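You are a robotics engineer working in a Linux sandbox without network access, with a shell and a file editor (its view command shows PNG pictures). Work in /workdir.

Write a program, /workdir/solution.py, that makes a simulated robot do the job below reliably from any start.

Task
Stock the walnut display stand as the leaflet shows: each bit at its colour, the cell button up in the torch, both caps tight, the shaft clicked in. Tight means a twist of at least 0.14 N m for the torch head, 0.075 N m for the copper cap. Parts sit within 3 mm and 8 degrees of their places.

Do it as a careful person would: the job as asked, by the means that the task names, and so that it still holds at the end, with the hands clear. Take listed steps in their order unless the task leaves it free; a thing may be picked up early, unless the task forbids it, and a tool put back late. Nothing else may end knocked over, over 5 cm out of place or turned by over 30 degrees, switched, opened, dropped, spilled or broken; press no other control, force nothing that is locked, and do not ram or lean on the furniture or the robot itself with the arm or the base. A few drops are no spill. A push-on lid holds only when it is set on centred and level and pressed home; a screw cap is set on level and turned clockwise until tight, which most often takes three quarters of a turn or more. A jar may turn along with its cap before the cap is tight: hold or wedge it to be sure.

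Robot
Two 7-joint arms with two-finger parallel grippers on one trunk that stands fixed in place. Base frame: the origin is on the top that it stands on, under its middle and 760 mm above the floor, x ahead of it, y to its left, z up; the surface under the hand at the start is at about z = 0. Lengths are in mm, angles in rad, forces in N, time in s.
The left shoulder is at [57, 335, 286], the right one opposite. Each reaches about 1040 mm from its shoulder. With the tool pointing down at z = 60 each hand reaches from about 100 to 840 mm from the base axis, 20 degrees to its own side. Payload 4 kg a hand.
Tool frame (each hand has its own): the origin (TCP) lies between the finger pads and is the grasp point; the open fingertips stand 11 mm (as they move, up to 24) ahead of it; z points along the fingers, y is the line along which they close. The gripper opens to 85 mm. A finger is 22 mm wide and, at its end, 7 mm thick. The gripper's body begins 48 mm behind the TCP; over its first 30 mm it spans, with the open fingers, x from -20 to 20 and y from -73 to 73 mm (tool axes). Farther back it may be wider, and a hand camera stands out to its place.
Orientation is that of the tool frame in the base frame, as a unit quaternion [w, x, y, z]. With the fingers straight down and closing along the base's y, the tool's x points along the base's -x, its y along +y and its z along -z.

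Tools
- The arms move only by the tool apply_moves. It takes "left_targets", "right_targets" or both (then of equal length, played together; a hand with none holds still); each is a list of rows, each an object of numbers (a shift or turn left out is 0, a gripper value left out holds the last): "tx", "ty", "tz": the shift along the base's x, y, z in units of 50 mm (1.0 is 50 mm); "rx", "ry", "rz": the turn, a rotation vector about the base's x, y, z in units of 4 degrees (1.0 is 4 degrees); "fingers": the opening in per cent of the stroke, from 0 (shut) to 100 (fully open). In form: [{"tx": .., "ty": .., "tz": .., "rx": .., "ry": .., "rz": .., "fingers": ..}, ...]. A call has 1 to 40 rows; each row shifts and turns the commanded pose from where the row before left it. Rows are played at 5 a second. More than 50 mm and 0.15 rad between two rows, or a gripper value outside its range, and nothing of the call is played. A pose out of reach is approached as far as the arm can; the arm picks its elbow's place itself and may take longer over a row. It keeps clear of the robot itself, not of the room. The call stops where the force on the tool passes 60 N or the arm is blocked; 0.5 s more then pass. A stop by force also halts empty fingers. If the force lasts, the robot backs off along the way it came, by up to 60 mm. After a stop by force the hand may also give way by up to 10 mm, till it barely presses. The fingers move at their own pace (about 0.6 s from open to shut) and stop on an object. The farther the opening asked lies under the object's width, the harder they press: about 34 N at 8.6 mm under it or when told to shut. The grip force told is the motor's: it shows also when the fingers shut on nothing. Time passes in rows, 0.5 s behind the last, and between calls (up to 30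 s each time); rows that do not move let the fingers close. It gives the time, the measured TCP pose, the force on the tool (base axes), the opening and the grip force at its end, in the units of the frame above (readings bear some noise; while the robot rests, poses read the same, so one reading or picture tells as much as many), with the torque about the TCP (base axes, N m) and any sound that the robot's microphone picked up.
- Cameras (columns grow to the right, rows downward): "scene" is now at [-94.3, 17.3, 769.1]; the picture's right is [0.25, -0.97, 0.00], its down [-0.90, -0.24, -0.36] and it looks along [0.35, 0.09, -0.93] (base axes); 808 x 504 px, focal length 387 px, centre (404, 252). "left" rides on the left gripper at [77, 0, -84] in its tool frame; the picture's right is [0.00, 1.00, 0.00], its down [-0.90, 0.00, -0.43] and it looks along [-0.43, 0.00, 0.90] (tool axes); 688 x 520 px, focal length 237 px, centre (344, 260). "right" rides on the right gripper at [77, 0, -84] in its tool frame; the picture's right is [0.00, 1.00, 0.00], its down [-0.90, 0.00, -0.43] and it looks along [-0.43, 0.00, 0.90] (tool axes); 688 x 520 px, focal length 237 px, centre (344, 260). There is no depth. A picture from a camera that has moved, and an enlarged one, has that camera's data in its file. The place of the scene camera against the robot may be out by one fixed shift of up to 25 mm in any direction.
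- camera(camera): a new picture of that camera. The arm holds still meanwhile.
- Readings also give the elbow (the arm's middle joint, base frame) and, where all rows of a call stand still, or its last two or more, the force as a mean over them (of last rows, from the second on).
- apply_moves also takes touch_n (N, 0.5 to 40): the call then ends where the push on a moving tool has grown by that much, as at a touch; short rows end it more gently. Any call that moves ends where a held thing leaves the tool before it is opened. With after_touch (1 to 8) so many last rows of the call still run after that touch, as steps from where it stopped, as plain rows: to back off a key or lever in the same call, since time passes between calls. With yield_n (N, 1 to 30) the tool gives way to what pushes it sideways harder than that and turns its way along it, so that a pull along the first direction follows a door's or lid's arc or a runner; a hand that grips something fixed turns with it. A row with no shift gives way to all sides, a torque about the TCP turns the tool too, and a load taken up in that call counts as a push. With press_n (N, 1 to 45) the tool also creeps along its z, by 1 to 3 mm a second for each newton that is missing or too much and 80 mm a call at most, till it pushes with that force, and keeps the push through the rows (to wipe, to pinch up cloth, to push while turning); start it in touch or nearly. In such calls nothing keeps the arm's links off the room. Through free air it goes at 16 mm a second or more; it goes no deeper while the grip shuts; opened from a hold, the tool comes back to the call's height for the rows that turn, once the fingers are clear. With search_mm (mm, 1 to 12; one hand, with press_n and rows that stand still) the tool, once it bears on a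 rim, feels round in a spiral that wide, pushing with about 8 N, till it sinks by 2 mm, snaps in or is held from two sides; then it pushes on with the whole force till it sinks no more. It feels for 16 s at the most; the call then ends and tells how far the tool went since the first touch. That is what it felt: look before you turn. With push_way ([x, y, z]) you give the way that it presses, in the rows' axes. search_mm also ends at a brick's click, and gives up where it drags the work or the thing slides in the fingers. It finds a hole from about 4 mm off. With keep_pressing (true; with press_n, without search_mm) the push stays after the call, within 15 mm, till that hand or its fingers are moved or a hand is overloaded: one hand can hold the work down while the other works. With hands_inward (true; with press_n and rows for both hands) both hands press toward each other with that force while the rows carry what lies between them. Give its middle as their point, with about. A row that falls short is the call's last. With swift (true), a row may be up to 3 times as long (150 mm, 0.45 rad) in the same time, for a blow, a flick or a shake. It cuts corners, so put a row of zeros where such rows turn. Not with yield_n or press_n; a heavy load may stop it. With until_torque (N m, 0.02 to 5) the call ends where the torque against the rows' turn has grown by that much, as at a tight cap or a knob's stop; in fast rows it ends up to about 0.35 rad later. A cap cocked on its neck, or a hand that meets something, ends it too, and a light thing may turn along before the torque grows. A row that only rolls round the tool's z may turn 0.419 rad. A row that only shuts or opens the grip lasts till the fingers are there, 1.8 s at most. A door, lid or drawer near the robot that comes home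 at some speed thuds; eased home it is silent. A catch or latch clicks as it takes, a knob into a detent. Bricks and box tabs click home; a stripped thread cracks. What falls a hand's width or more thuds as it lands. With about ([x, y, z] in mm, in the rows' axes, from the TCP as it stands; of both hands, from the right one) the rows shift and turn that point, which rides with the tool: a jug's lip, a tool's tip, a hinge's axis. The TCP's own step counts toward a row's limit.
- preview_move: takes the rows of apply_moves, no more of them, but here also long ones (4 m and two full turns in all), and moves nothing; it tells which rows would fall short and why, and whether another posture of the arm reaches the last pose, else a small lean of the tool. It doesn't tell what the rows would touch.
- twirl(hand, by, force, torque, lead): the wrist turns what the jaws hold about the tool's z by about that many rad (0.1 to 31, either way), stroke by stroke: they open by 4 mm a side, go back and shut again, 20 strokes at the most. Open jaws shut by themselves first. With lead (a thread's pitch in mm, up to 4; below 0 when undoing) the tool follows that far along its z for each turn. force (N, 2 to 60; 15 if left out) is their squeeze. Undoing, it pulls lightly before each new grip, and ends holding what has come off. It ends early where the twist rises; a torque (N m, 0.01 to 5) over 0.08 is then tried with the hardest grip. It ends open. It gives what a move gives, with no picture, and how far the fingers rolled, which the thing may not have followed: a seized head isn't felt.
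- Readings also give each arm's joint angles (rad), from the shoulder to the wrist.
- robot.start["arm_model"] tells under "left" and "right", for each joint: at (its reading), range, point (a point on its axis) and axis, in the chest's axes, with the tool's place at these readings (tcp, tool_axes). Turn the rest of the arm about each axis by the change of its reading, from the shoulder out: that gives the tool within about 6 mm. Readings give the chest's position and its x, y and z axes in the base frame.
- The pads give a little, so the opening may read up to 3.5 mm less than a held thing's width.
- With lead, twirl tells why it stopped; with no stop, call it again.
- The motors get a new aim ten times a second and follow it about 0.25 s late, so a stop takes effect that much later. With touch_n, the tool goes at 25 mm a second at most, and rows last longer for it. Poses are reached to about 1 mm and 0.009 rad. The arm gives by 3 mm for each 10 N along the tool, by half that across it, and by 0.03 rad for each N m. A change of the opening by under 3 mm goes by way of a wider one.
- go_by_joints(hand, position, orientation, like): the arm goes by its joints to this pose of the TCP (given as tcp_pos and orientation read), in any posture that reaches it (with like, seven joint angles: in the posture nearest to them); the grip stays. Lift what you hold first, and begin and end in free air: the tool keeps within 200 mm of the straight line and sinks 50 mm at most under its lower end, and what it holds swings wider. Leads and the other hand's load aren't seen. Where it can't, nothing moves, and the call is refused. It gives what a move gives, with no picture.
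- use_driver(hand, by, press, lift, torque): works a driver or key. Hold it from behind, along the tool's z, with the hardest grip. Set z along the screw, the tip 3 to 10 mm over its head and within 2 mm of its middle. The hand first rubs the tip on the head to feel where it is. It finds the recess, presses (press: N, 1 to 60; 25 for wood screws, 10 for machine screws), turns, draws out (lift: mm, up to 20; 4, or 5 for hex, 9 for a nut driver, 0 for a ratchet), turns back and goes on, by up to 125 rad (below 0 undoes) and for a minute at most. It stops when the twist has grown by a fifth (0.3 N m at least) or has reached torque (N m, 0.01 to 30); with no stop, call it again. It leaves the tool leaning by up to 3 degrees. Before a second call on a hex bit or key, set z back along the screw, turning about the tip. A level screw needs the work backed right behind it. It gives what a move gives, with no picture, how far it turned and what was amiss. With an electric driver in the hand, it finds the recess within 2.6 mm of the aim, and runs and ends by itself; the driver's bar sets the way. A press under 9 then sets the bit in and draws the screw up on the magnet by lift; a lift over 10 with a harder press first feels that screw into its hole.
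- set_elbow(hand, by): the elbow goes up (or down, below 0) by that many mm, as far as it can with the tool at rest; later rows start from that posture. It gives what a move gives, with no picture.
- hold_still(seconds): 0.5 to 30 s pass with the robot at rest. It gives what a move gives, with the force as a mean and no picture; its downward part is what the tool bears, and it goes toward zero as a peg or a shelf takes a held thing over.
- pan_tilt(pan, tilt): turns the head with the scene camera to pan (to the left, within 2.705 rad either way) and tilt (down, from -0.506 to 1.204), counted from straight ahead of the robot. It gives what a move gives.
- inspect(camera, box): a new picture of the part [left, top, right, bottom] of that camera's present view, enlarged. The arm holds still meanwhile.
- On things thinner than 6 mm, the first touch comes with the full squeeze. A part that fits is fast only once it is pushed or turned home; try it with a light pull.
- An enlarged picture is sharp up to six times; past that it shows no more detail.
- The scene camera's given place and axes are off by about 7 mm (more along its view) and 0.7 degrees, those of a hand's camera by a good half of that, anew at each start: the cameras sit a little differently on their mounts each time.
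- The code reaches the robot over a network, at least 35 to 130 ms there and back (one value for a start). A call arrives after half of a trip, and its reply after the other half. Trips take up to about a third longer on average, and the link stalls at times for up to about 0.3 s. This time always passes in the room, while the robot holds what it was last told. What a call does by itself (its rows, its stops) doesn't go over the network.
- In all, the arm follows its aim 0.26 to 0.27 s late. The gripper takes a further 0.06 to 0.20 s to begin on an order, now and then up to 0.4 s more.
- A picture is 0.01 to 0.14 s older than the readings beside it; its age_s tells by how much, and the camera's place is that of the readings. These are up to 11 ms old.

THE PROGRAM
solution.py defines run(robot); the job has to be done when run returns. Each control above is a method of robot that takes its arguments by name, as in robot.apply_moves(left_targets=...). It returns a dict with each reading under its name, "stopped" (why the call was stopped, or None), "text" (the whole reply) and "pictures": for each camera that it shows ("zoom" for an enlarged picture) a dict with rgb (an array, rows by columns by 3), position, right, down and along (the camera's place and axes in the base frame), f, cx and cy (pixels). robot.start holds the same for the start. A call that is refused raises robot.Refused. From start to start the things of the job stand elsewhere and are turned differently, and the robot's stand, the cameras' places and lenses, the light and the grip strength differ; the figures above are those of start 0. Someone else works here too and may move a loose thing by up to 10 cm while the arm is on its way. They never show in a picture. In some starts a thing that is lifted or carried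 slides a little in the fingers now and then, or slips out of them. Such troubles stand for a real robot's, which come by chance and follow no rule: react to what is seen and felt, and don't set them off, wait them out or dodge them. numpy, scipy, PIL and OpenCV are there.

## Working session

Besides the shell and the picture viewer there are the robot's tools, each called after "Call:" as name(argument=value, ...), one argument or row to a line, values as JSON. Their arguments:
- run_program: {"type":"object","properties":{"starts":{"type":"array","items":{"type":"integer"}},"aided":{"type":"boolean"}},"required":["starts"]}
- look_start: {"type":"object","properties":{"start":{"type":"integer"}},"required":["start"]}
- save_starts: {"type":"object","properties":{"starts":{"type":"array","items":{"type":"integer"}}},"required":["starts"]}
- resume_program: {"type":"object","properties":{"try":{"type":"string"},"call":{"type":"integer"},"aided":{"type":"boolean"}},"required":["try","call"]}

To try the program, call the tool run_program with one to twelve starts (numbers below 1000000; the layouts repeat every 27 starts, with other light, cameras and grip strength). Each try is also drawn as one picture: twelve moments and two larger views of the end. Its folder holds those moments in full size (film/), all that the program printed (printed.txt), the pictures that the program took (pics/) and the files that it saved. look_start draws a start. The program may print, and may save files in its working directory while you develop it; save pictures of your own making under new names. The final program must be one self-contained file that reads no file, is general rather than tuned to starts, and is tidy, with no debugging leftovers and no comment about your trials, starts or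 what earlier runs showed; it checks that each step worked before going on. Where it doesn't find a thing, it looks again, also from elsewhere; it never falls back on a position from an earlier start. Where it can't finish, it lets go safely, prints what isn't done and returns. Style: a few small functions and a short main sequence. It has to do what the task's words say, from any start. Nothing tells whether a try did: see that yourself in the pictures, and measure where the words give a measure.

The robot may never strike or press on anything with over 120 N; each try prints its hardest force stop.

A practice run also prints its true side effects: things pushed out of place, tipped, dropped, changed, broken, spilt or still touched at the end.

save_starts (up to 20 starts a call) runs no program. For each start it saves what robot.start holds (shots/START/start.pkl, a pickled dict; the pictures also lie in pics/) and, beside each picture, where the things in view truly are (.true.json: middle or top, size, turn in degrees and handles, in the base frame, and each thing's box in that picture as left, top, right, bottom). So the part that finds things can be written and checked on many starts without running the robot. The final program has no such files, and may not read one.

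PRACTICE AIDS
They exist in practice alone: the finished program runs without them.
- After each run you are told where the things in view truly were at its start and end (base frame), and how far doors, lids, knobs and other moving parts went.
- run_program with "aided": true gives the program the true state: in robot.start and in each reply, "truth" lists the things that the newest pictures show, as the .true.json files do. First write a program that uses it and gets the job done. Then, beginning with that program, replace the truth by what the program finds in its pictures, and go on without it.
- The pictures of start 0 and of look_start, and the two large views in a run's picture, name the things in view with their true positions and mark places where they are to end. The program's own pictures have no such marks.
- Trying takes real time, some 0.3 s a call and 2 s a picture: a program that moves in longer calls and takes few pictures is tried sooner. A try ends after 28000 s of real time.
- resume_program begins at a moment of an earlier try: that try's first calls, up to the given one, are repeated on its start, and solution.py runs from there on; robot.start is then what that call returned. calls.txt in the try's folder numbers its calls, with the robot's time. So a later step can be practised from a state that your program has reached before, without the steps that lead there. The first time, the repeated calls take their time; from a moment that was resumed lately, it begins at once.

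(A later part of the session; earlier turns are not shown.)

View /workdir/runs/031_start206/film.png

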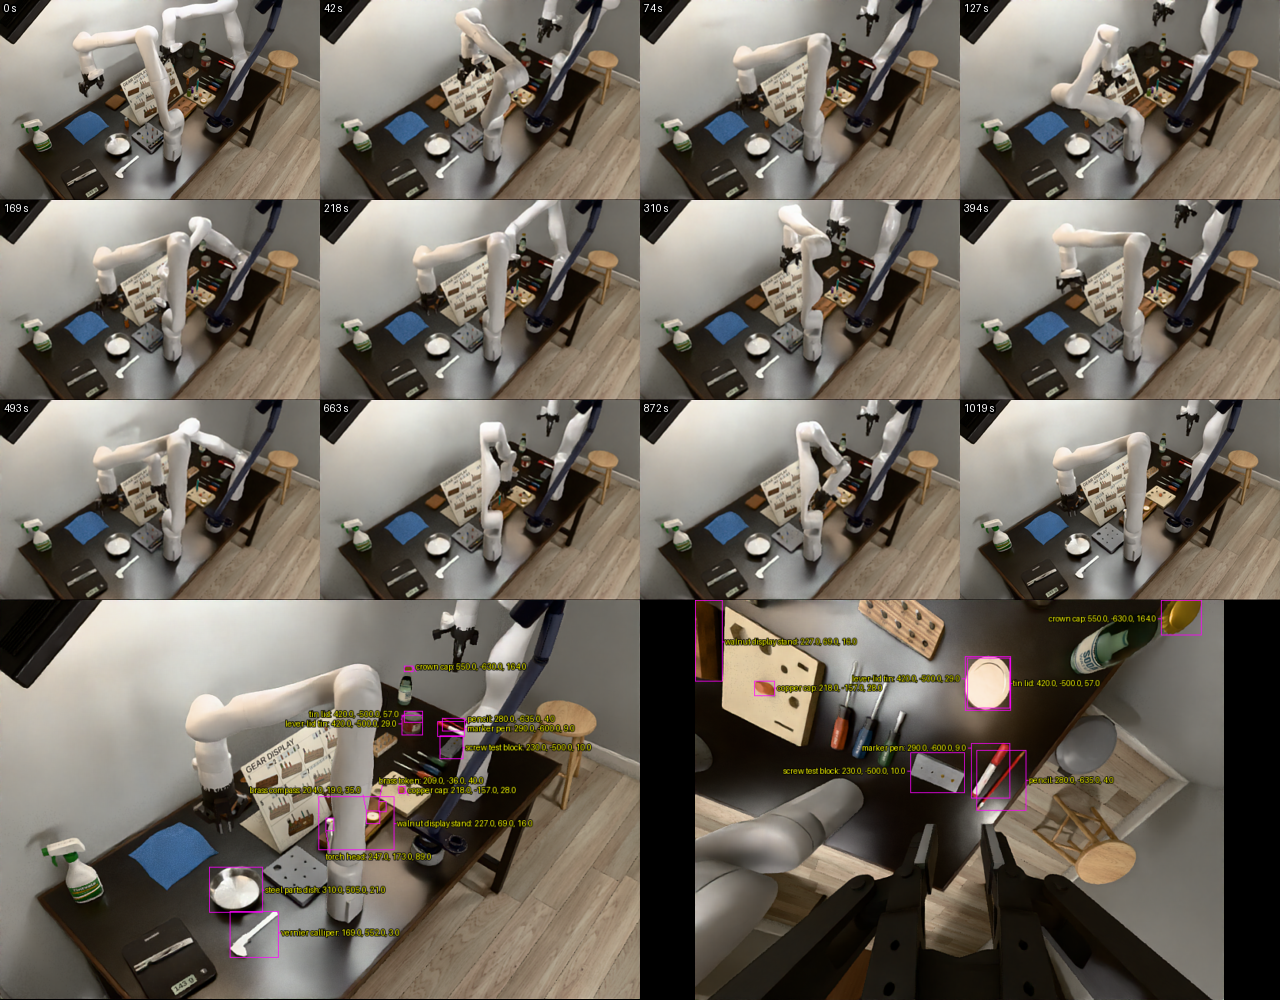

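```bash
cd /workdir/runs/031_start206; ls; ls pics | wc -l; cat printed.txt; head -c 6000 calls.txt
```

```text
calls.txt
film
film.png
pics
printed.txt
solution.py
220
copper capsule: the copper capsule slipped out of the fingers
Not seen so far: copper capsule
Not seen so far: copper capsule
Not seen so far: copper capsule
bit rail: the left hand cannot get there
Not done: copper capsule, copper cap
1 2.6 s apply_moves
2 3.9 s apply_moves
3 19.8 s go_by_joints
4 19.9 s inspect
5 20.0 s inspect
6 23.0 s apply_moves
7 26.9 s apply_moves
8 27.0 s inspect
9 27.2 s inspect
10 29.6 s apply_moves
11 32.1 s apply_moves
12 32.1 s inspect
13 32.2 s inspect
14 33.6 s apply_moves
15 41.6 s go_by_joints
16 46.0 s apply_moves
17 46.1 s preview_move
18 47.9 s apply_moves
19 55.8 s go_by_joints
20 59.0 s apply_moves
21 59.0 s inspect
22 59.1 s preview_move
23 62.5 s apply_moves
24 62.6 s inspect
25 62.7 s preview_move
26 66.3 s apply_moves
27 66.4 s inspect
28 67.5 s apply_moves
29 70.3 s go_by_joints
30 74.1 s apply_moves
31 74.2 s preview_move
32 79.0 s apply_moves
33 79.1 s inspect
34 79.2 s preview_move
35 82.8 s apply_moves
36 82.8 s inspect
37 82.9 s preview_move
38 86.5 s apply_moves
39 86.7 s inspect
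40 114.7 s apply_moves
41 119.1 s apply_moves
42 119.2 s inspect
43 119.3 s inspect
44 119.3 s inspect
45 126.5 s go_by_joints
46 134.3 s go_by_joints
47 134.3 s inspect
48 134.4 s inspect
49 134.5 s inspect
50 136.7 s apply_moves
51 138.7 s apply_moves
52 138.8 s inspect
53 138.8 s inspect
54 138.9 s inspect
55 139.0 s inspect
56 149.9 s apply_moves
57 150.0 s preview_move
58 150.0 s preview_move
59 153.2 s apply_moves
60 153.2 s preview_move
61 153.3 s inspect
62 155.2 s apply_moves
63 157.7 s apply_moves
64 158.7 s apply_moves
65 159.9 s apply_moves
66 163.1 s apply_moves
67 163.2 s inspect
68 165.3 s apply_moves
69 169.3 s apply_moves
70 170.8 s apply_moves
71 172.4 s apply_moves
72 172.4 s inspect
73 177.5 s apply_moves
74 177.6 s preview_move
75 177.6 s preview_move
76 181.7 s apply_moves
77 181.8 s preview_move
78 181.8 s inspect
79 183.3 s apply_moves
80 186.1 s apply_moves
81 187.1 s apply_moves
82 188.3 s apply_moves
83 194.8 s apply_moves
84 194.8 s inspect
85 196.9 s apply_moves
86 198.5 s apply_moves
87 199.3 s apply_moves
88 200.7 s apply_moves
89 201.4 s apply_moves
90 201.5 s inspect
91 202.3 s apply_moves
92 205.7 s apply_moves
93 206.9 s apply_moves
94 207.9 s apply_moves
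95 209.5 s apply_moves
96 209.6 s inspect
97 214.4 s apply_moves
98 214.4 s preview_move
99 214.5 s preview_move
100 218.2 s apply_moves
101 218.2 s preview_move
102 218.3 s inspect
103 221.0 s apply_moves
104 222.8 s apply_moves
105 223.9 s apply_moves
106 225.1 s apply_moves
107 227.2 s apply_moves
108 229.6 s apply_moves
109 234.8 s apply_moves
110 234.9 s inspect
111 235.0 s inspect
112 238.1 s apply_moves
113 240.9 s apply_moves
114 240.9 s inspect
115 241.0 s inspect
116 243.4 s apply_moves
117 245.8 s apply_moves
118 245.8 s inspect
119 245.9 s inspect
120 259.2 s go_by_joints
121 267.2 s go_by_joints
122 267.3 s inspect
123 267.4 s inspect
124 270.7 s apply_moves
125 273.2 s apply_moves
126 273.3 s inspect
127 278.0 s go_by_joints
128 282.7 s go_by_joints
129 282.8 s inspect
130 282.9 s inspect
131 292.6 s apply_moves
132 294.6 s apply_moves
133 294.6 s inspect
134 298.0 s apply_moves
135 300.5 s apply_moves
136 300.6 s inspect
137 305.3 s go_by_joints
138 310.0 s go_by_joints
139 310.1 s inspect
140 310.2 s inspect
141 321.6 s apply_moves
142 323.0 s apply_moves
143 331.6 s apply_moves
144 333.0 s apply_moves
145 333.1 s inspect
146 333.1 s inspect
147 341.8 s apply_moves
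148 343.2 s apply_moves
149 351.8 s apply_moves
150 353.2 s apply_moves
151 353.3 s inspect
152 353.4 s inspect
153 356.4 s apply_moves
154 359.4 s apply_moves
155 359.4 s inspect
156 359.5 s inspect
157 368.0 s inspect
158 368.1 s inspect
159 371.0 s apply_moves
160 374.0 s apply_moves
161 382.8 s apply_moves
162 384.9 s apply_moves
163 394.4 s apply_moves
164 395.7 s apply_moves
165 395.8 s inspect
166 404.5 s apply_moves
167 405.9 s apply_moves
168 414.5 s apply_moves
169 415.9 s apply_moves
170 416.0 s inspect
171 422.9 s go_by_joints
172 429.8 s go_by_joints
173 432.0 s apply_moves
174 434.1 s apply_moves
175 434.2 s inspect
176 443.4 s apply_moves
177 443.5 s preview_move
178 443.5 s preview_move
179 446.1 s apply_moves
180 446.2 s preview_move
181 446.3 s inspect
182 448.5 s apply_moves
183 450.7 s apply_moves
184 451.9 s apply_moves
185 453.1 s apply_moves
186 456.7 s apply_moves
187 456.8 s inspect
188 458.7 s apply_moves
189 462.9 s apply_moves
190 464.4 s apply_moves
191 466.0 s apply_moves
192 466.0 s inspect
193 467.7 s preview_move
194 467.8 s preview_move
195 470.2 s apply_moves
196 470.2 s preview_move
197 470.3 s inspect
198 472.9 s apply_moves
199 474.9 s apply_moves
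200 475.8 s apply_moves
201 477.0 s apply_moves
202 480.4 s apply_moves
203 480.5 s inspect
204 482.4 s apply_moves
205 484.7 s apply_moves
206 485.5 s apply_moves
207 486.9 s apply_moves
208 487.7 s apply_moves
209 489.6 s apply_moves
210 491.1 s apply_moves
211 492.6 s apply_moves
212 492.7 s inspect
213 495.8 s apply_moves
214 497.0 s apply_moves
215 498.8 s apply_moves
216 563.3 s twirl
217 588.4 s twirl
218 589.7 s apply_moves
219 591.3 s apply_moves
220 591.4 s inspect
221 596.7 s apply_moves
222 596.8 s preview_move
223 596.8 s preview_move
224 601.5 s apply_moves
225 601.6 s preview_move
226 601.6 s inspect
227 604.0 s apply_moves
228 606.0 s apply_moves
229 607.2 s apply_moves
230 608.4 s apply_moves
231 611.2 s apply_moves
232 611.3 s inspect
233 613.2 s apply_moves
234 616.1 s apply_moves
235 617.6 s apply_moves
236 618.6 s apply_moves
237 620.2 s apply_moves
238 620.2 s inspect
239 621.3 s apply_moves
240 621.3 s inspect
241 622.1 s preview_move
242 622.2 s preview_move
243 624.8 s apply_moves
244 624.8 s preview_move
245 624.9 s inspect
246 626.5 s apply_moves
247 629.9 s apply_moves
248 631.1 s apply_moves
249 632.2 s apply_moves
250 634.7 s apply_moves
251 634.7 s inspect
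252 636.6 s apply_moves
253 639.9 s apply_moves
254 641.1 s apply_moves
255 642.6 s apply_moves
256 644.2 s apply_moves
257 644.3 s inspect
258 644.4 s preview_move
259 644.5 s preview_move
260 648.2 s apply_moves
261 648.3 s preview_move
262 648.4 s inspect
263 650.0 s apply_moves
264 653.2 s apply_moves
265 654.4 s apply_moves
266 655.5 s apply_moves
267 657.8 s apply
```

```bash
cd /workdir/runs/031_start206; ls pics | grep png | sed -n 20,60p; cat /workdir/dev/t53.py
```

```text
062_zoom.png
063_zoom.png
066_zoom.png
067_zoom.png
068_zoom.png
069_zoom.png
076_zoom.png
083_zoom.png
089_zoom.png
096_zoom.png
103_zoom.png
109_zoom.png
116_zoom.png
123_zoom.png
132_zoom.png
133_zoom.png
136_zoom.png
137_zoom.png
140_zoom.png
141_zoom.png
145_zoom.png
146_zoom.png
150_zoom.png
153_zoom.png
154_zoom.png
158_zoom.png
161_zoom.png
165_zoom.png
166_zoom.png
172_zoom.png
173_zoom.png
179_zoom.png
180_zoom.png
183_zoom.png
184_zoom.png
185_zoom.png
186_zoom.png
195_zoom.png
201_zoom.png
206_zoom.png
213_zoom.png
# t53.py out cols run:n ...   raw pictures side by side
import pickle,cv2,numpy as np,sys
def load(run):
    out=[]; f=open(f'/workdir/runs/{run}/rec.pkl','rb')
    while True:
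        try: out.append(pickle.load(f))
        except EOFError: break
    return out
R={}; ims=[]; cols=int(sys.argv[1])
for a in sys.argv[2:]:
    r,ns=a.split(':'); r=r.replace('s','_start'); rec=load(r)
    for n in ns.split(','):
        im=cv2.imdecode(rec[int(n)][2]['pictures']['zoom']['rgb'],1)[...,::-1].copy(); cv2.putText(im,a.split(':')[0]+':'+n,(5,20),0,.6,(255,255,255),2); ims.append(im)
while len(ims)%cols: ims.append(ims[0]*0)
m=np.vstack([np.hstack(ims[i:i+cols]) for i in range(0,len(ims),cols)])
k=min(1,1600/m.shape[1]); cv2.imwrite('/tmp/m.png',cv2.resize(m,None,fx=k,fy=k,interpolation=cv2.INTER_AREA))
```

```bash
cd /workdir/dev; cat > t57.py <<'E'
# t57.py cols run n,n,...  saved pictures side by side
import cv2,numpy as np,sys
cols=int(sys.argv[1]); r=sys.argv[2].replace('s','_start'); ims=[]
for n in sys.argv[3].split(','):
    im=cv2.imread(f'/workdir/runs/{r}/pics/{int(n):03d}_zoom.png'); im=cv2.resize(im,(800,int(800*im.shape[0]/im.shape[1])),interpolation=cv2.INTER_AREA)
    c=np.zeros((640,800,3),np.uint8); im=im[:640]; c[:im.shape[0]]=im; cv2.putText(c,n,(5,20),0,.6,(0,255,255),2); ims.append(c)
while len(ims)%cols: ims.append(ims[0]*0)
m=np.vstack([np.hstack(ims[i:i+cols]) for i in range(0,len(ims),cols)])
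k=min(1,1800/m.shape[1]); cv2.imwrite('/tmp/m.png',cv2.resize(m,None,fx=k,fy=k,interpolation=cv2.INTER_AREA))
E
python3 t57.py 3 031s206 123,132,133,136,137,140
```

```text
(no output)
```

View /tmp/m.png

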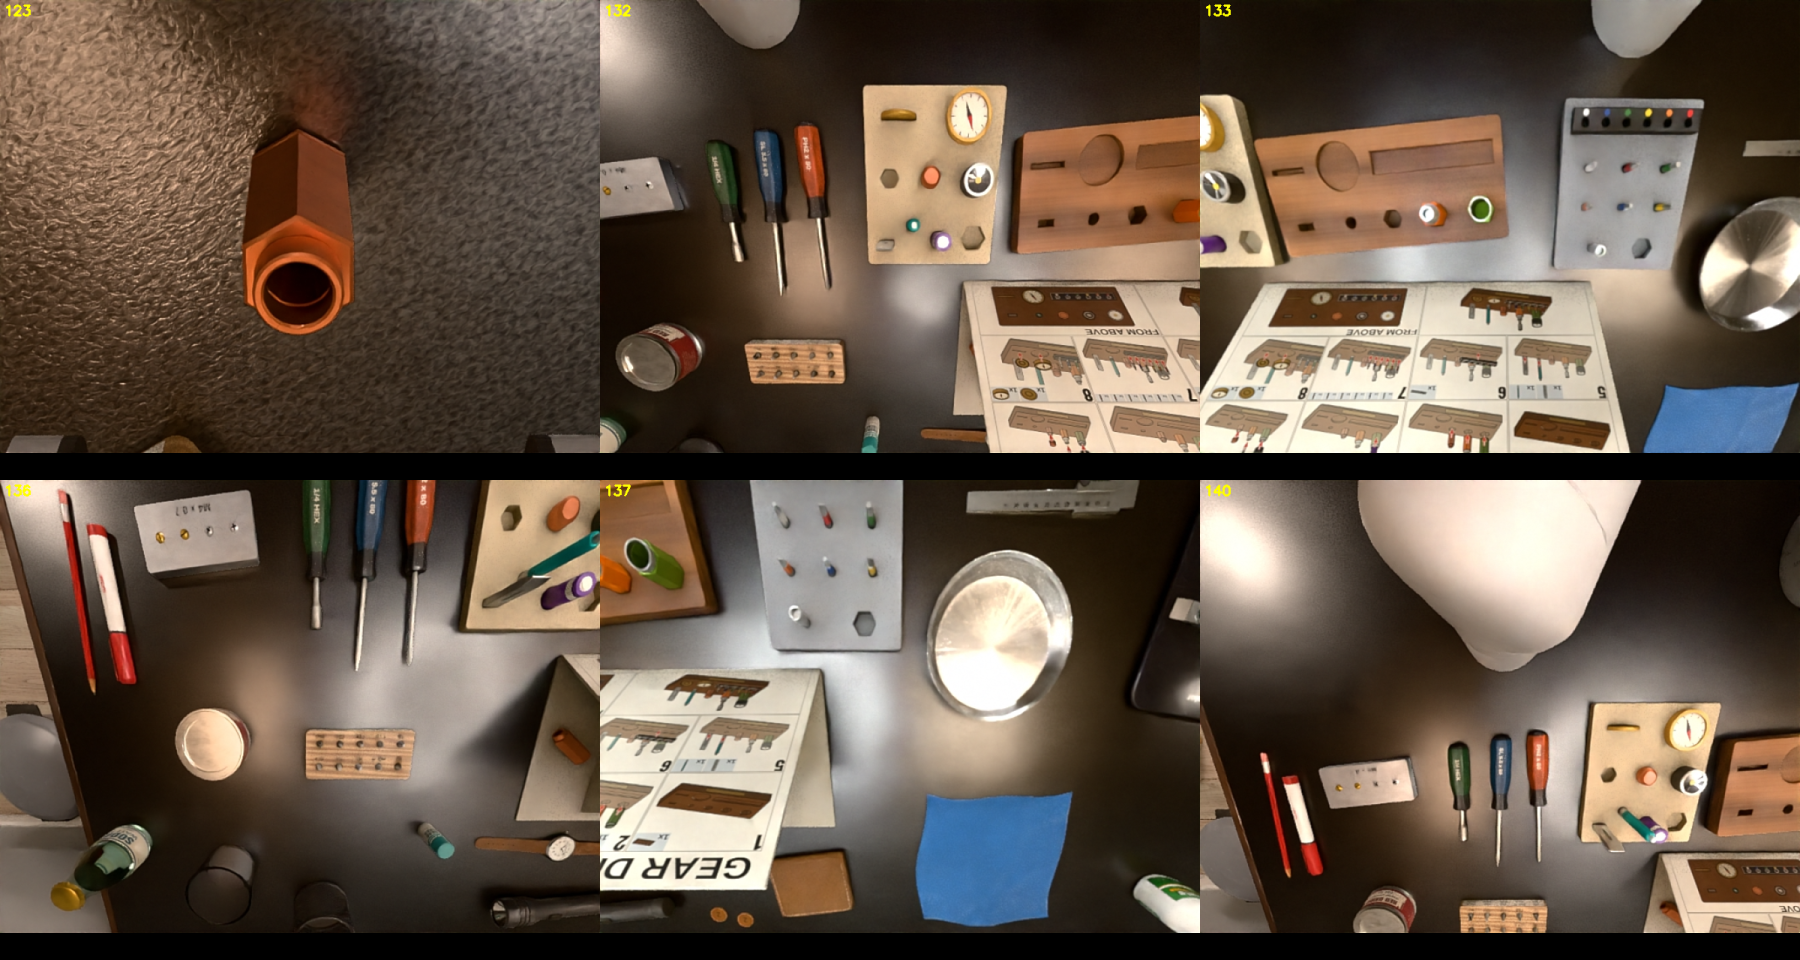

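```bash
cd /workdir/dev; wc -l src/*; grep -n -i "leaflet" src/*.py | head -60
```

```text
   441 src/a_model.py
   625 src/b_vision.py
   201 src/c_motion.py
   247 src/d_plan.py
   614 src/e_job.py
  2128 total
src/a_model.py:1:"""Stocks the walnut display stand in the order that its leaflet shows.
src/a_model.py:189:def make_leaflet():
src/a_model.py:194:    return Thing("leaflet", steps, holes=[sheet[::-1]])
src/a_model.py:217:    """The parts, in the leaflet's order."""
src/b_vision.py:107:    """Which points the face of the stand, a tray or the leaflet hides."""
src/b_vision.py:379:    """Finds the stand, a tray or the leaflet away from the things taken; gives its support."""
src/e_job.py:14:        self.leaflet = make_leaflet()
src/e_job.py:27:        return [thing for thing in [self.stand, *self.trays, self.leaflet, *self.parts] if is_known(thing)]
src/e_job.py:43:        """The leaflet's solids, which hide what is behind them."""
src/e_job.py:44:        return [] if self.leaflet.local is None else solids_of([self.leaflet])
src/e_job.py:134:    """Confirms or finds the stand, the trays and the leaflet; those not seen become unknown."""
src/e_job.py:136:    for board in [bench.stand, *bench.trays, bench.leaflet]:
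src/e_job.py:138:        yaws = range(-110, -69, 2) if board is bench.leaflet else range(0, 360, 3)
src/e_job.py:147:    for hand in bench.hands if bench.leaflet in taken else ():
src/e_job.py:148:        sheet = [apply(bench.leaflet.pose, bench.leaflet.holes[0])]
src/e_job.py:234:        missing = [thing.name for thing in [bench.stand, *bench.trays, bench.leaflet, *wanted] if thing.local is None]
```

```bash
cd /workdir/dev; cat src/a_model.py
```

```text
"""Stocks the walnut display stand in the order that its leaflet shows.

Lengths are in mm. A pose is a 4 x 4 matrix, in the base frame unless said otherwise.
Things are found by fitting models of their edges to the hand cameras' pictures.
"""
import contextlib
import functools
import itertools
from dataclasses import dataclass, field

import cv2
import numpy as np
from scipy.fft import fft2, ifft2
from scipy.linalg import null_space
from scipy.ndimage import gaussian_filter, grey_dilation, grey_opening
from scipy.optimize import least_squares, linear_sum_assignment
from scipy.spatial import ConvexHull
from scipy.spatial.transform import Rotation

DEG = np.pi / 180
GAP = 9                 # the fingers open this much wider than a part
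inv = np.linalg.inv
norm = np.linalg.norm


class Mishap(Exception):
    """A step did not work out."""


# ---------------------------------------------------------------- geometry

def rigid(shift=(0, 0, 0), turn=(0, 0, 0)):
    """The pose with this origin and this rotation vector."""
    matrix = np.eye(4)
    matrix[:3, :3] = cv2.Rodrigues(np.array(turn, float))[0]
    matrix[:3, 3] = shift
    return matrix


def pose(x=0, y=0, z=0, yaw=0, pitch=0):
    """The pose at x, y, z, turned about z and then about its own y by so many degrees."""
    return rigid((x, y, z), (0, 0, yaw * DEG)) @ rigid(turn=(0, pitch * DEG, 0))


def turn_of(matrix):
    return Rotation.from_matrix(matrix[:3, :3]).as_rotvec()


def apply(matrix, points):
    return np.asarray(points, float) @ matrix[:3, :3].T + matrix[:3, 3]


def raised(matrix, by):
    return pose(z=by) @ matrix


def blend(start, end, share):
    """The pose that lies a share of the way from one pose to another."""
    between = rigid(turn=share * turn_of(end @ inv(start))) @ start
    between[:3, 3] = start[:3, 3] + share * (end - start)[:3, 3]
    return between


def unit(vectors):
    return vectors / np.maximum(norm(vectors, axis=-1, keepdims=True), 1e-9)


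def ring(radius, corners=24):
    angles = np.arange(corners) * 2 * np.pi / corners
    return radius * np.c_[np.cos(angles), np.sin(angles)]


def hexagon(flats):
    return ring(flats / np.sqrt(3), 6)


def oblong(length, width):
    return np.array([[1, -1], [1, 1], [-1, 1], [-1, -1]]) * [length / 2, width / 2]


def level(outline, z, x=0, y=0):
    return np.c_[outline + [x, y], np.full(len(outline), z)]


def prism(outline, low, high, top=None):
    """Corners of the convex solid from an outline up to the same or another one."""
    return np.vstack([level(outline, low), level(outline if top is None else top, high)])


# ---------------------------------------------------------------- the things of the job

@dataclass(eq=False)
class Thing:
    """A rigid body; it rides on its parent, or on the table if it has none."""
    name: str
    solids: list = field(default_factory=list)   # convex pieces
    lines: list = field(default_factory=list)    # closed lines on its upper side, or under its foot
    holes: list = field(default_factory=list)    # the same, and darker inside than outside
    parent: object = None
    local: np.ndarray = None                     # pose on the parent; None while unknown

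    @property
    def pose(self):
        return self.local if self.parent is None else self.parent.pose @ self.local

    def put(self, parent, where):
        self.parent, self.local = parent, where if parent is None else inv(parent.pose) @ where


@dataclass(eq=False)
class Part(Thing):
    """A thing to be stocked. Its axis is z, and its foot is at its origin."""
    tray: Thing = None
    nest: tuple = ()          # its place in the tray
    holder: Thing = None
    seat: tuple = ()          # its place on the holder
    depth: float = 0          # how far it is put into the holder
    drop: float = 0           # how much farther it slides in when let go
    faces: int = 24           # ways round in which it can be gripped
    turns: int = 24           # ways round in which it may sit
    holds: tuple = ()         # heights over its origin where the fingertips may end, best first
    offsets: tuple = (0,)     # places along its x where it may be gripped
    colour: tuple = None      # of its first solid: hue and leeway in degrees, least saturation
    clicks: bool = False      # whether it is pressed home till it clicks
    torque: float = 0         # with which it is screwed tight
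    last: np.ndarray = None   # where its middle was when it got lost

    @property
    def corners(self):
        return np.vstack(self.solids)

    @property
    def size(self):
        return np.ptp(self.corners, axis=0)

    @property
    def centre(self):
        return np.array([0, 0, self.corners[:, 2].max() / 2])

    @property
    def middle(self):
        return apply(self.pose, self.centre)

    @property
    def heights(self):
        return apply(self.pose, self.corners)[:, 2]

    def places(self, things):
        """Its seat and its nest, as far as they are on these things: on what, and in which pose on it."""
        return [(on, pose(*at)) for on, at in ((self.holder, self.seat), (self.tray, self.nest)) if on in things]

    def lookalike(self, flip, roll):
        """A turn about its middle, end for end and then round its length, by so many degrees."""
        length = np.eye(3)[self.size.argmax() if self.faces == 2 else 2]
        return rigid(self.centre) @ pose(pitch=flip) @ rigid(turn=length * roll * DEG) @ rigid(-self.centre)

    def upset(self, up):
        """By how many quarter turns it is tipped over when a direction of its own is up."""
        return round(abs(up[2] - pose(*self.seat)[2, 2]))


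@dataclass(eq=False)
class Lens(Thing):
    """A hand's camera, with its true pose in the tool frame.

    The pose that comes with a picture is steady but biased; the tool's reading is true but noisy.
    """
    gains: np.ndarray = 1.0                      # what makes white look white
    biases: list = field(default_factory=list)
    unbias: np.ndarray = None

    def compare(self, reported, tool):
        eye = tool @ LENS
        self.biases.append([*(reported - eye)[:3, 3], *turn_of(reported @ inv(eye))])
        self.unbias = rigid(*-np.mean(self.biases, axis=0).reshape(2, 3))

    def tool_at(self, reported):
        eye = self.unbias @ reported
        eye[:3, 3] = reported[:3, 3] + self.unbias[:3, 3]
        return eye @ inv(LENS)


def board(name, length, width, height, holes):
    lines = [level(oblong(length, width), height)]
    return Thing(name, [prism(oblong(length, width), 0, height)], lines,
                 [level(outline, height - 0.4, x, y) for outline, x, y in holes])


def make_leaflet():
    """A sheet that leans back from its foot; steps stand in for its bulk."""
    edges = 150 * np.linspace(0, 1, 13) ** 1.3
    steps = [prism(oblong(425, 200 - y) + [0, 99 + y / 2], 0, 1.8 * back) for y, back in itertools.pairwise(edges)]
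    sheet = apply(rigid(turn=(61 * DEG, 0, 0)), level(oblong(420, 304), 0, 0, 152))
    return Thing("leaflet", steps, holes=[sheet[::-1]])


BIT_NESTS = [(x, y) for y in (-22, 16) for x in (-42, 0, 42)]
NEEDLE = 110            # where the red end of the compass's needle points
RAIL_HOLES = [(21 * k - 52.5, 2.5) for k in range(6)]


def make_boards():
    stand = board("stand", 260, 116, 32, [
        (hexagon(25.6), -102, 28), (hexagon(22.6), -50, 28), (hexagon(18.6), 0, 28),
        (ring(6.15), 48, 28), (oblong(17.6, 7.5), 100, 28), (oblong(131.8, 21.8), -54, -27),
        (ring(23), 48, -27), (oblong(34.4, 5.7), 103, -27)])
    beige = board("beige tray", 144, 168, 19, [
        (hexagon(25.4), -50, 56), (ring(9.8), -10, 58), (ring(6.2), 22, 42),
        (oblong(17.4, 7.4), 50, 62), (hexagon(18.3), 46, -4)])
    grey = board("grey tray", 144, 168, 19, [
        (hexagon(22.4), -32, 60), (ring(4.5), 30, 60),
        *[(ring(4.5), x, y) for x, y in BIT_NESTS]])
    return stand, beige, grey


def make_parts(stand, beige, grey):
    """The parts, in the leaflet's order."""
    barrel = Part("torch barrel", [prism(hexagon(24), 0, 63), prism(ring(11.4), 63, 71)],
                  holes=[level(ring(10), 71)],
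                  tray=beige, nest=(-50, 56, 5), holder=stand, seat=(-102, 28, 10), depth=22,
                  faces=6, turns=6, holds=(33, 42), colour=(82, 26, 0.28))
    handle = Part("driver handle", [prism(hexagon(21), 0, 56), prism(ring(9.5), 56, 62, ring(7)),
                                    prism(ring(7), 62, 77)],
                  holes=[level(ring(3.9), 77)],
                  tray=grey, nest=(-32, 60, 5), holder=stand, seat=(-50, 28, 10), depth=22,
                  faces=6, turns=6, holds=(29, 25, 36), colour=(25, 15, 0.42))
    capsule = Part("copper capsule", [prism(hexagon(17), 3.2, 43.2), prism(hexagon(17), 0, 3.2),
                                      prism(ring(6.3), 44, 51)],
                   holes=[level(ring(4.8), 51)],
                   tray=beige, nest=(46, -4, 5), holder=stand, seat=(0, 28, 10), depth=22,
                   faces=6, turns=6, holds=(25, 29), colour=(20, 15, 0.4))
    cell = Part("cell", [prism(ring(9), 0, 49), prism(ring(9), 49, 57), prism(ring(9), 57, 63.5)],
                [level(ring(5.5), 63.6)],
                tray=beige, nest=(-10, 58, 5), holder=barrel, seat=(0, 0, 5.5), depth=32, drop=33.5,
                holds=(34,), colour=(272, 30, 0.2))
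    cap = Part("copper cap", [prism(ring(10), 0, 14), prism(ring(10), 14, 18, ring(7.2))],
               holes=[level(ring(6.8), 0)[::-1]],
               tray=beige, nest=(2, -4, 19), holder=capsule, seat=(0, 0, 48.3), depth=2.7,
               holds=(3,), colour=(18, 15, 0.35), torque=0.12)
    head = Part("torch head", [prism(ring(15), 0, 25), prism(ring(15), 25, 29.5)],
                [level(ring(12.2), 28.8), level(ring(3.1), 26)], [level(ring(12), 0)[::-1]],
                tray=beige, nest=(-46, 0, 19), holder=barrel, seat=(0, 0, 68.4), depth=2.6,
                holds=(7, 13), torque=0.21)
    shaft = Part("extension shaft", [prism(ring(6), 36, 62), prism(hexagon(6.35), 0.6, 36)],
                 tray=grey, nest=(30, 60, 5), holder=handle, seat=(0, 0, 63.5), depth=13.5,
                 turns=6, holds=(38, 44), clicks=True)
    pen = Part("pen", [prism(ring(5.5), 29, 111), prism(ring(5.5), 2, 29), prism(ring(3), 111, 119)],
               tray=beige, nest=(22, 42, 5), holder=stand, seat=(48, 28, 10), depth=22,
               holds=(66, 80), colour=(182, 25, 0.25))
    bar = Part("pry bar", [prism(oblong(16, 6), 2, 80), prism(oblong(16, 6), 80, 100, oblong(16, 1))],
               tray=beige, nest=(50, 62, 5), holder=stand, seat=(100, 28, 10), depth=22,
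               faces=2, turns=1, holds=(46, 60))
    rail = Part("bit rail", [prism(oblong(130, 20), 0, 16)],
                [level(ring(3), 16, x, -6) for x, _ in RAIL_HOLES],
                [level(ring(4.2), 16, x, y) for x, y in RAIL_HOLES],
                tray=grey, nest=(0, -63, 19), holder=stand, seat=(-54, -27, 26), depth=6,
                faces=2, turns=1, holds=(10,), offsets=(0, -21, 30, 40, 48))
    bit = [prism(hexagon(6.35), 20.5, 35), prism(hexagon(6.35), 0.7, 20.5), prism(ring(3), 35, 50, ring(2))]
    bits = [Part(f"{name} bit", bit, tray=grey, nest=(*nest, 5), holder=rail, seat=(*hole, 3), depth=13,
                 faces=6, holds=(19, 25))
            for name, nest, hole in zip(("red", "orange", "yellow", "green", "blue", "white"),
                                        BIT_NESTS, RAIL_HOLES)]
    compass = Part("compass", [prism(ring(22), 0.7, 17)], [level(ring(18.3), 17)],
                   tray=beige, nest=(-34, -56, 19), holder=stand, seat=(48, -27, 26), depth=6,
                   turns=1, holds=(10,))
    token = Part("token", [prism(ring(17.5), 0, 4)],
                 tray=beige, nest=(37, -60, 23, 90, 90), holder=stand, seat=(103, -29, 40, 90, 90), depth=10,
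                 holds=(6, 9), colour=(42, 15, 0.42))
    return [barrel, handle, capsule, cell, cap, head, shaft, pen, bar, rail, *bits, compass, token]


# ---------------------------------------------------------------- the robot's body

DOWN = np.diag([-1.0, 1, -1, 1])
LENS = pose(77, 0, -84, pitch=-25.6) @ pose(yaw=90)
JOINT_LIMITS = np.array([3.05, 2.2, 3.05, 2.53, 3.05, 2.04, 3.05])
SHOULDER, UPPER_ARM, FOREARM, WRIST = np.array([57, 335, 286]), 420.8, 314.3, 309.5
TRUNK = [prism(oblong(110, 90) + [-60, 0], 0, 900),
         prism(ring(52) + [57, 333], 0, 340), prism(ring(52) + [57, -333], 0, 340)]


def fingertip(opening):
    """How far the fingers reach beyond the TCP."""
    return 24.5 - 13.5 * (max(opening, 0) / 85) ** 2.6


@functools.lru_cache(None)
def hand_solids(opening):
    """The hand as eight-cornered pieces in the tool frame, each with its grain."""
    def slab(x0, x1, y0, y1, z):
        return np.array([[[x, y, z] for y in (y0, y1)] for x in (x0, x1)], float)

    tip, pad, knuckle = fingertip(opening), opening / 2, 61.5 + min(opening, 60) / 9
    finger = [slab(-11, 11, pad, pad + 7.2, tip), slab(-11, 11, pad, pad + 7.2, tip - 6),
              slab(-11, 11, pad, pad + 13, tip - 7), slab(-11, 11, pad, pad + 13, tip - 38),
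              slab(-14, 14, pad + 3, pad + 30, tip - 46), slab(-14, 14, 15, knuckle, -62),
              slab(-14, 14, 15, knuckle, -88)]
    pieces = [(np.array(finger[k:k + 2]) * [1, side, 1], 4 if k < 3 else 7)
              for k in range(len(finger) - 1) for side in (1, -1)]
    for *outline, front, back, grain in [
            (-20, 20, -42, 42, -48, -100, 8), (-38, 38, -38, 38, -100, -170, 9),
            (-54, -30, -16, 16, -82, -120, 8), (40, 102, -14, 14, -82, -116, 8),
            (35, 80, -46, 46, -140, -170, 9), (-42, 42, -42, 42, -170, -250, 22),
            (-48, 48, -48, 48, -250, -360, 24)]:
        pieces.append((np.array([slab(*outline, front), slab(*outline, back)]), grain))
    return pieces


@functools.lru_cache(None)
def hand_points(opening):
    """Points all over the hand's surface, in the tool frame."""
    points = []
    for corners, grain in hand_solids(opening):
        counts = [2 + int(norm(np.diff(corners, axis=k), axis=-1).max() / grain) for k in range(3)]
        shares = [np.linspace([1, 0], [0, 1], count) for count in counts]
        inside = np.zeros(counts, bool)
        inside[1:-1, 1:-1, 1:-1] = True
        points.append(np.einsum("ai,bj,ck,ijkx->abcx", *shares, corners)[~inside])
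    return np.vstack(points)


def elbow_for(sign, tool, swivel=0.35):
    """Where the elbow of the left (sign 1) or right arm usually is: up and a little outward."""
    shoulder = SHOULDER * [1, sign, 1]
    reach = apply(tool, [0, 0, -WRIST]) - shoulder
    along = unit(reach)
    ahead = (UPPER_ARM ** 2 - FOREARM ** 2 + reach @ reach) / (2 * norm(reach))
    up = unit([0, 0, 1] - along[2] * along)
    outward = np.cos(swivel) * up + sign * np.sin(swivel) * np.cross(up, along)
    return shoulder + ahead * along + np.sqrt(max(UPPER_ARM ** 2 - ahead ** 2, 0)) * outward


def posture(sign, tool):
    """The arm's usual joint angles for a pose of the tool."""
    shoulder, elbow, wrist = SHOULDER * [1, sign, 1], elbow_for(sign, tool), apply(tool, [0, 0, -WRIST])
    frame, angles = np.eye(3), []
    for link in (elbow - shoulder, wrist - elbow, tool[:3, 2]):
        x, y, z = frame.T @ link
        angles += [np.arctan2(y, x), np.arctan2(np.hypot(x, y), z)]
        frame = frame @ pose(yaw=angles[-2] / DEG, pitch=angles[-1] / DEG)[:3, :3]
    x, y, _ = frame.T @ tool[:3, 0]
    return np.array([*angles, np.arctan2(-y, -x)]) * [-sign, 1, sign, 1, sign, 1, sign]


def unwound(angles):
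    """Takes out of a posture the opposed turns of joints 1 and 3 that come with an upright upper arm."""
    first, second, third, *others = angles
    if second < 0.45 or third < -1.2:
        return np.array([first - third, second * np.cos(third), 0, *others])
    return angles


def slack(sign, tool):
    """How many rad the arm is from a joint's limit or from a stretched elbow or wrist."""
    angles = posture(sign, tool)
    return min((JOINT_LIMITS - np.abs(angles)).min(), angles[3] - 0.3, angles[5] - 0.2)


# ---------------------------------------------------------------- what is in the way

CELL = 5    # of the map of the table
FAR_OFF = [prism(oblong(200, 2000) + [790, 0], 0, 1200),    # the wall, and the corners that are hard to see into
           *(prism(oblong(400, 400) + [600, y], 0, 280) for y in (-790, 790))]
GROUND = np.stack(np.meshgrid(np.arange(-100, 700, CELL), np.arange(-700, 700, CELL), 0, indexing="ij"), -1)[:, :, 0]


def map_value(chart, points):
    cells = np.round((points - GROUND[0, 0])[:, :2] / CELL).astype(int)
    return chart[tuple(np.clip(cells, 0, np.array(chart.shape) - 1).T)]


def footprints(solids):
    """Each solid as an upright block: centre, heading, half sizes, corner radius and top."""
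    blocks = []
    for solid in solids:
        outline = cv2.convexHull(solid[:, :2].astype(np.float32))
        centre, size, heading = cv2.minAreaRect(outline)
        radius = min(size) / 2 if cv2.contourArea(outline) < 0.85 * np.prod(size) else 0
        blocks.append([*centre, heading * DEG, *(np.array(size) / 2 - radius), radius, solid[:, 2].max()])
    return np.reshape(blocks, (-1, 7))


def distances(points, block):
    """How far points are beside a block and above it."""
    x, y, heading, half_x, half_y, radius, top = block
    dx, dy, dz = (points - [x, y, top]).T
    u = np.abs(dx * np.cos(heading) + dy * np.sin(heading)) - half_x
    v = np.abs(dy * np.cos(heading) - dx * np.sin(heading)) - half_y
    return np.maximum(np.hypot(np.maximum(u, 0), np.maximum(v, 0)) - radius, 0), np.maximum(dz, 0)


def near_by(blocks, points, reach):
    """The blocks that may be within reach of the points."""
    low, high = points.min(0), points.max(0)
    extents = np.hypot(blocks[:, 3:4], blocks[:, 4:5]) + blocks[:, 5:6] + reach
    beside = np.all((low[:2] - extents < blocks[:, :2]) & (blocks[:, :2] < high[:2] + extents), axis=1)
    return blocks[beside & (blocks[:, -1] + reach > low[2])]


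class Obstacles:
    """Known solids, and a map of how high the unknown things on the table may be."""

    def __init__(self, solids, clutter):
        self.blocks, self.fixed, self.clutter = footprints(solids), footprints(TRUNK + FAR_OFF), clutter

    def clearance(self, points, berth=13):
        """How much more than a berth the points keep from the robot's body and the room, up to 10 mm."""
        return min([10, *(np.min(np.hypot(*distances(points, block)) - berth)
                          for block in near_by(self.fixed, points, 10 + np.max(berth)))])

    def crowding(self, tool, opening, horizon=8):
        """0 if the hand has room in a pose, more as it gets tight, and infinite if it would touch."""
        own = hand_points(round(opening))
        points = apply(raised(tool, 0.7), own)
        gaps = [points[:, 2].min(), self.clearance(points, np.where(own[:, 2] > -20, 6, 13))]
        core = apply(tool, np.outer(range(-180, -330, -14), [0, 0, 1]))  # a pen would fit between the wrist's points
        for block in near_by(self.blocks, points, horizon):
            gaps.append(min(np.hypot(*distances(points[points[:, 2] < block[-1] + horizon], block)).min(),
                            np.hypot(*distances(core, block)).min() - 38))
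        if min(gaps) < 1.2:
            return np.inf
        buried = np.count_nonzero(map_value(self.clutter, points) > points[:, 2])
        lacks = np.maximum(horizon - np.array(gaps), 0)
        return np.sum(lacks ** 2) / 16 + lacks[1] + np.sqrt(buried) / 2

    def headroom(self, points):
        """How far points must rise to be well above everything."""
        rises = [np.max(map_value(grey_dilation(self.clutter, 7), points) + 20 - points[:, 2])]
        for block in self.blocks:
            low = points[points[:, 2] < block[-1] + 15]
            rises.append(block[-1] + 15 - low[distances(low, block)[0] < 20, 2].min(initial=np.inf))
        return max(rises)

    def room(self):
        """A map of the distance to the nearest thing."""
        taken = self.clutter > 0
        for block in [*self.blocks, *self.fixed]:
            taken |= distances(GROUND.reshape(-1, 3), block)[0].reshape(taken.shape) == 0
        return CELL * cv2.distanceTransform((~taken).astype(np.uint8), cv2.DIST_L2, 3)
```

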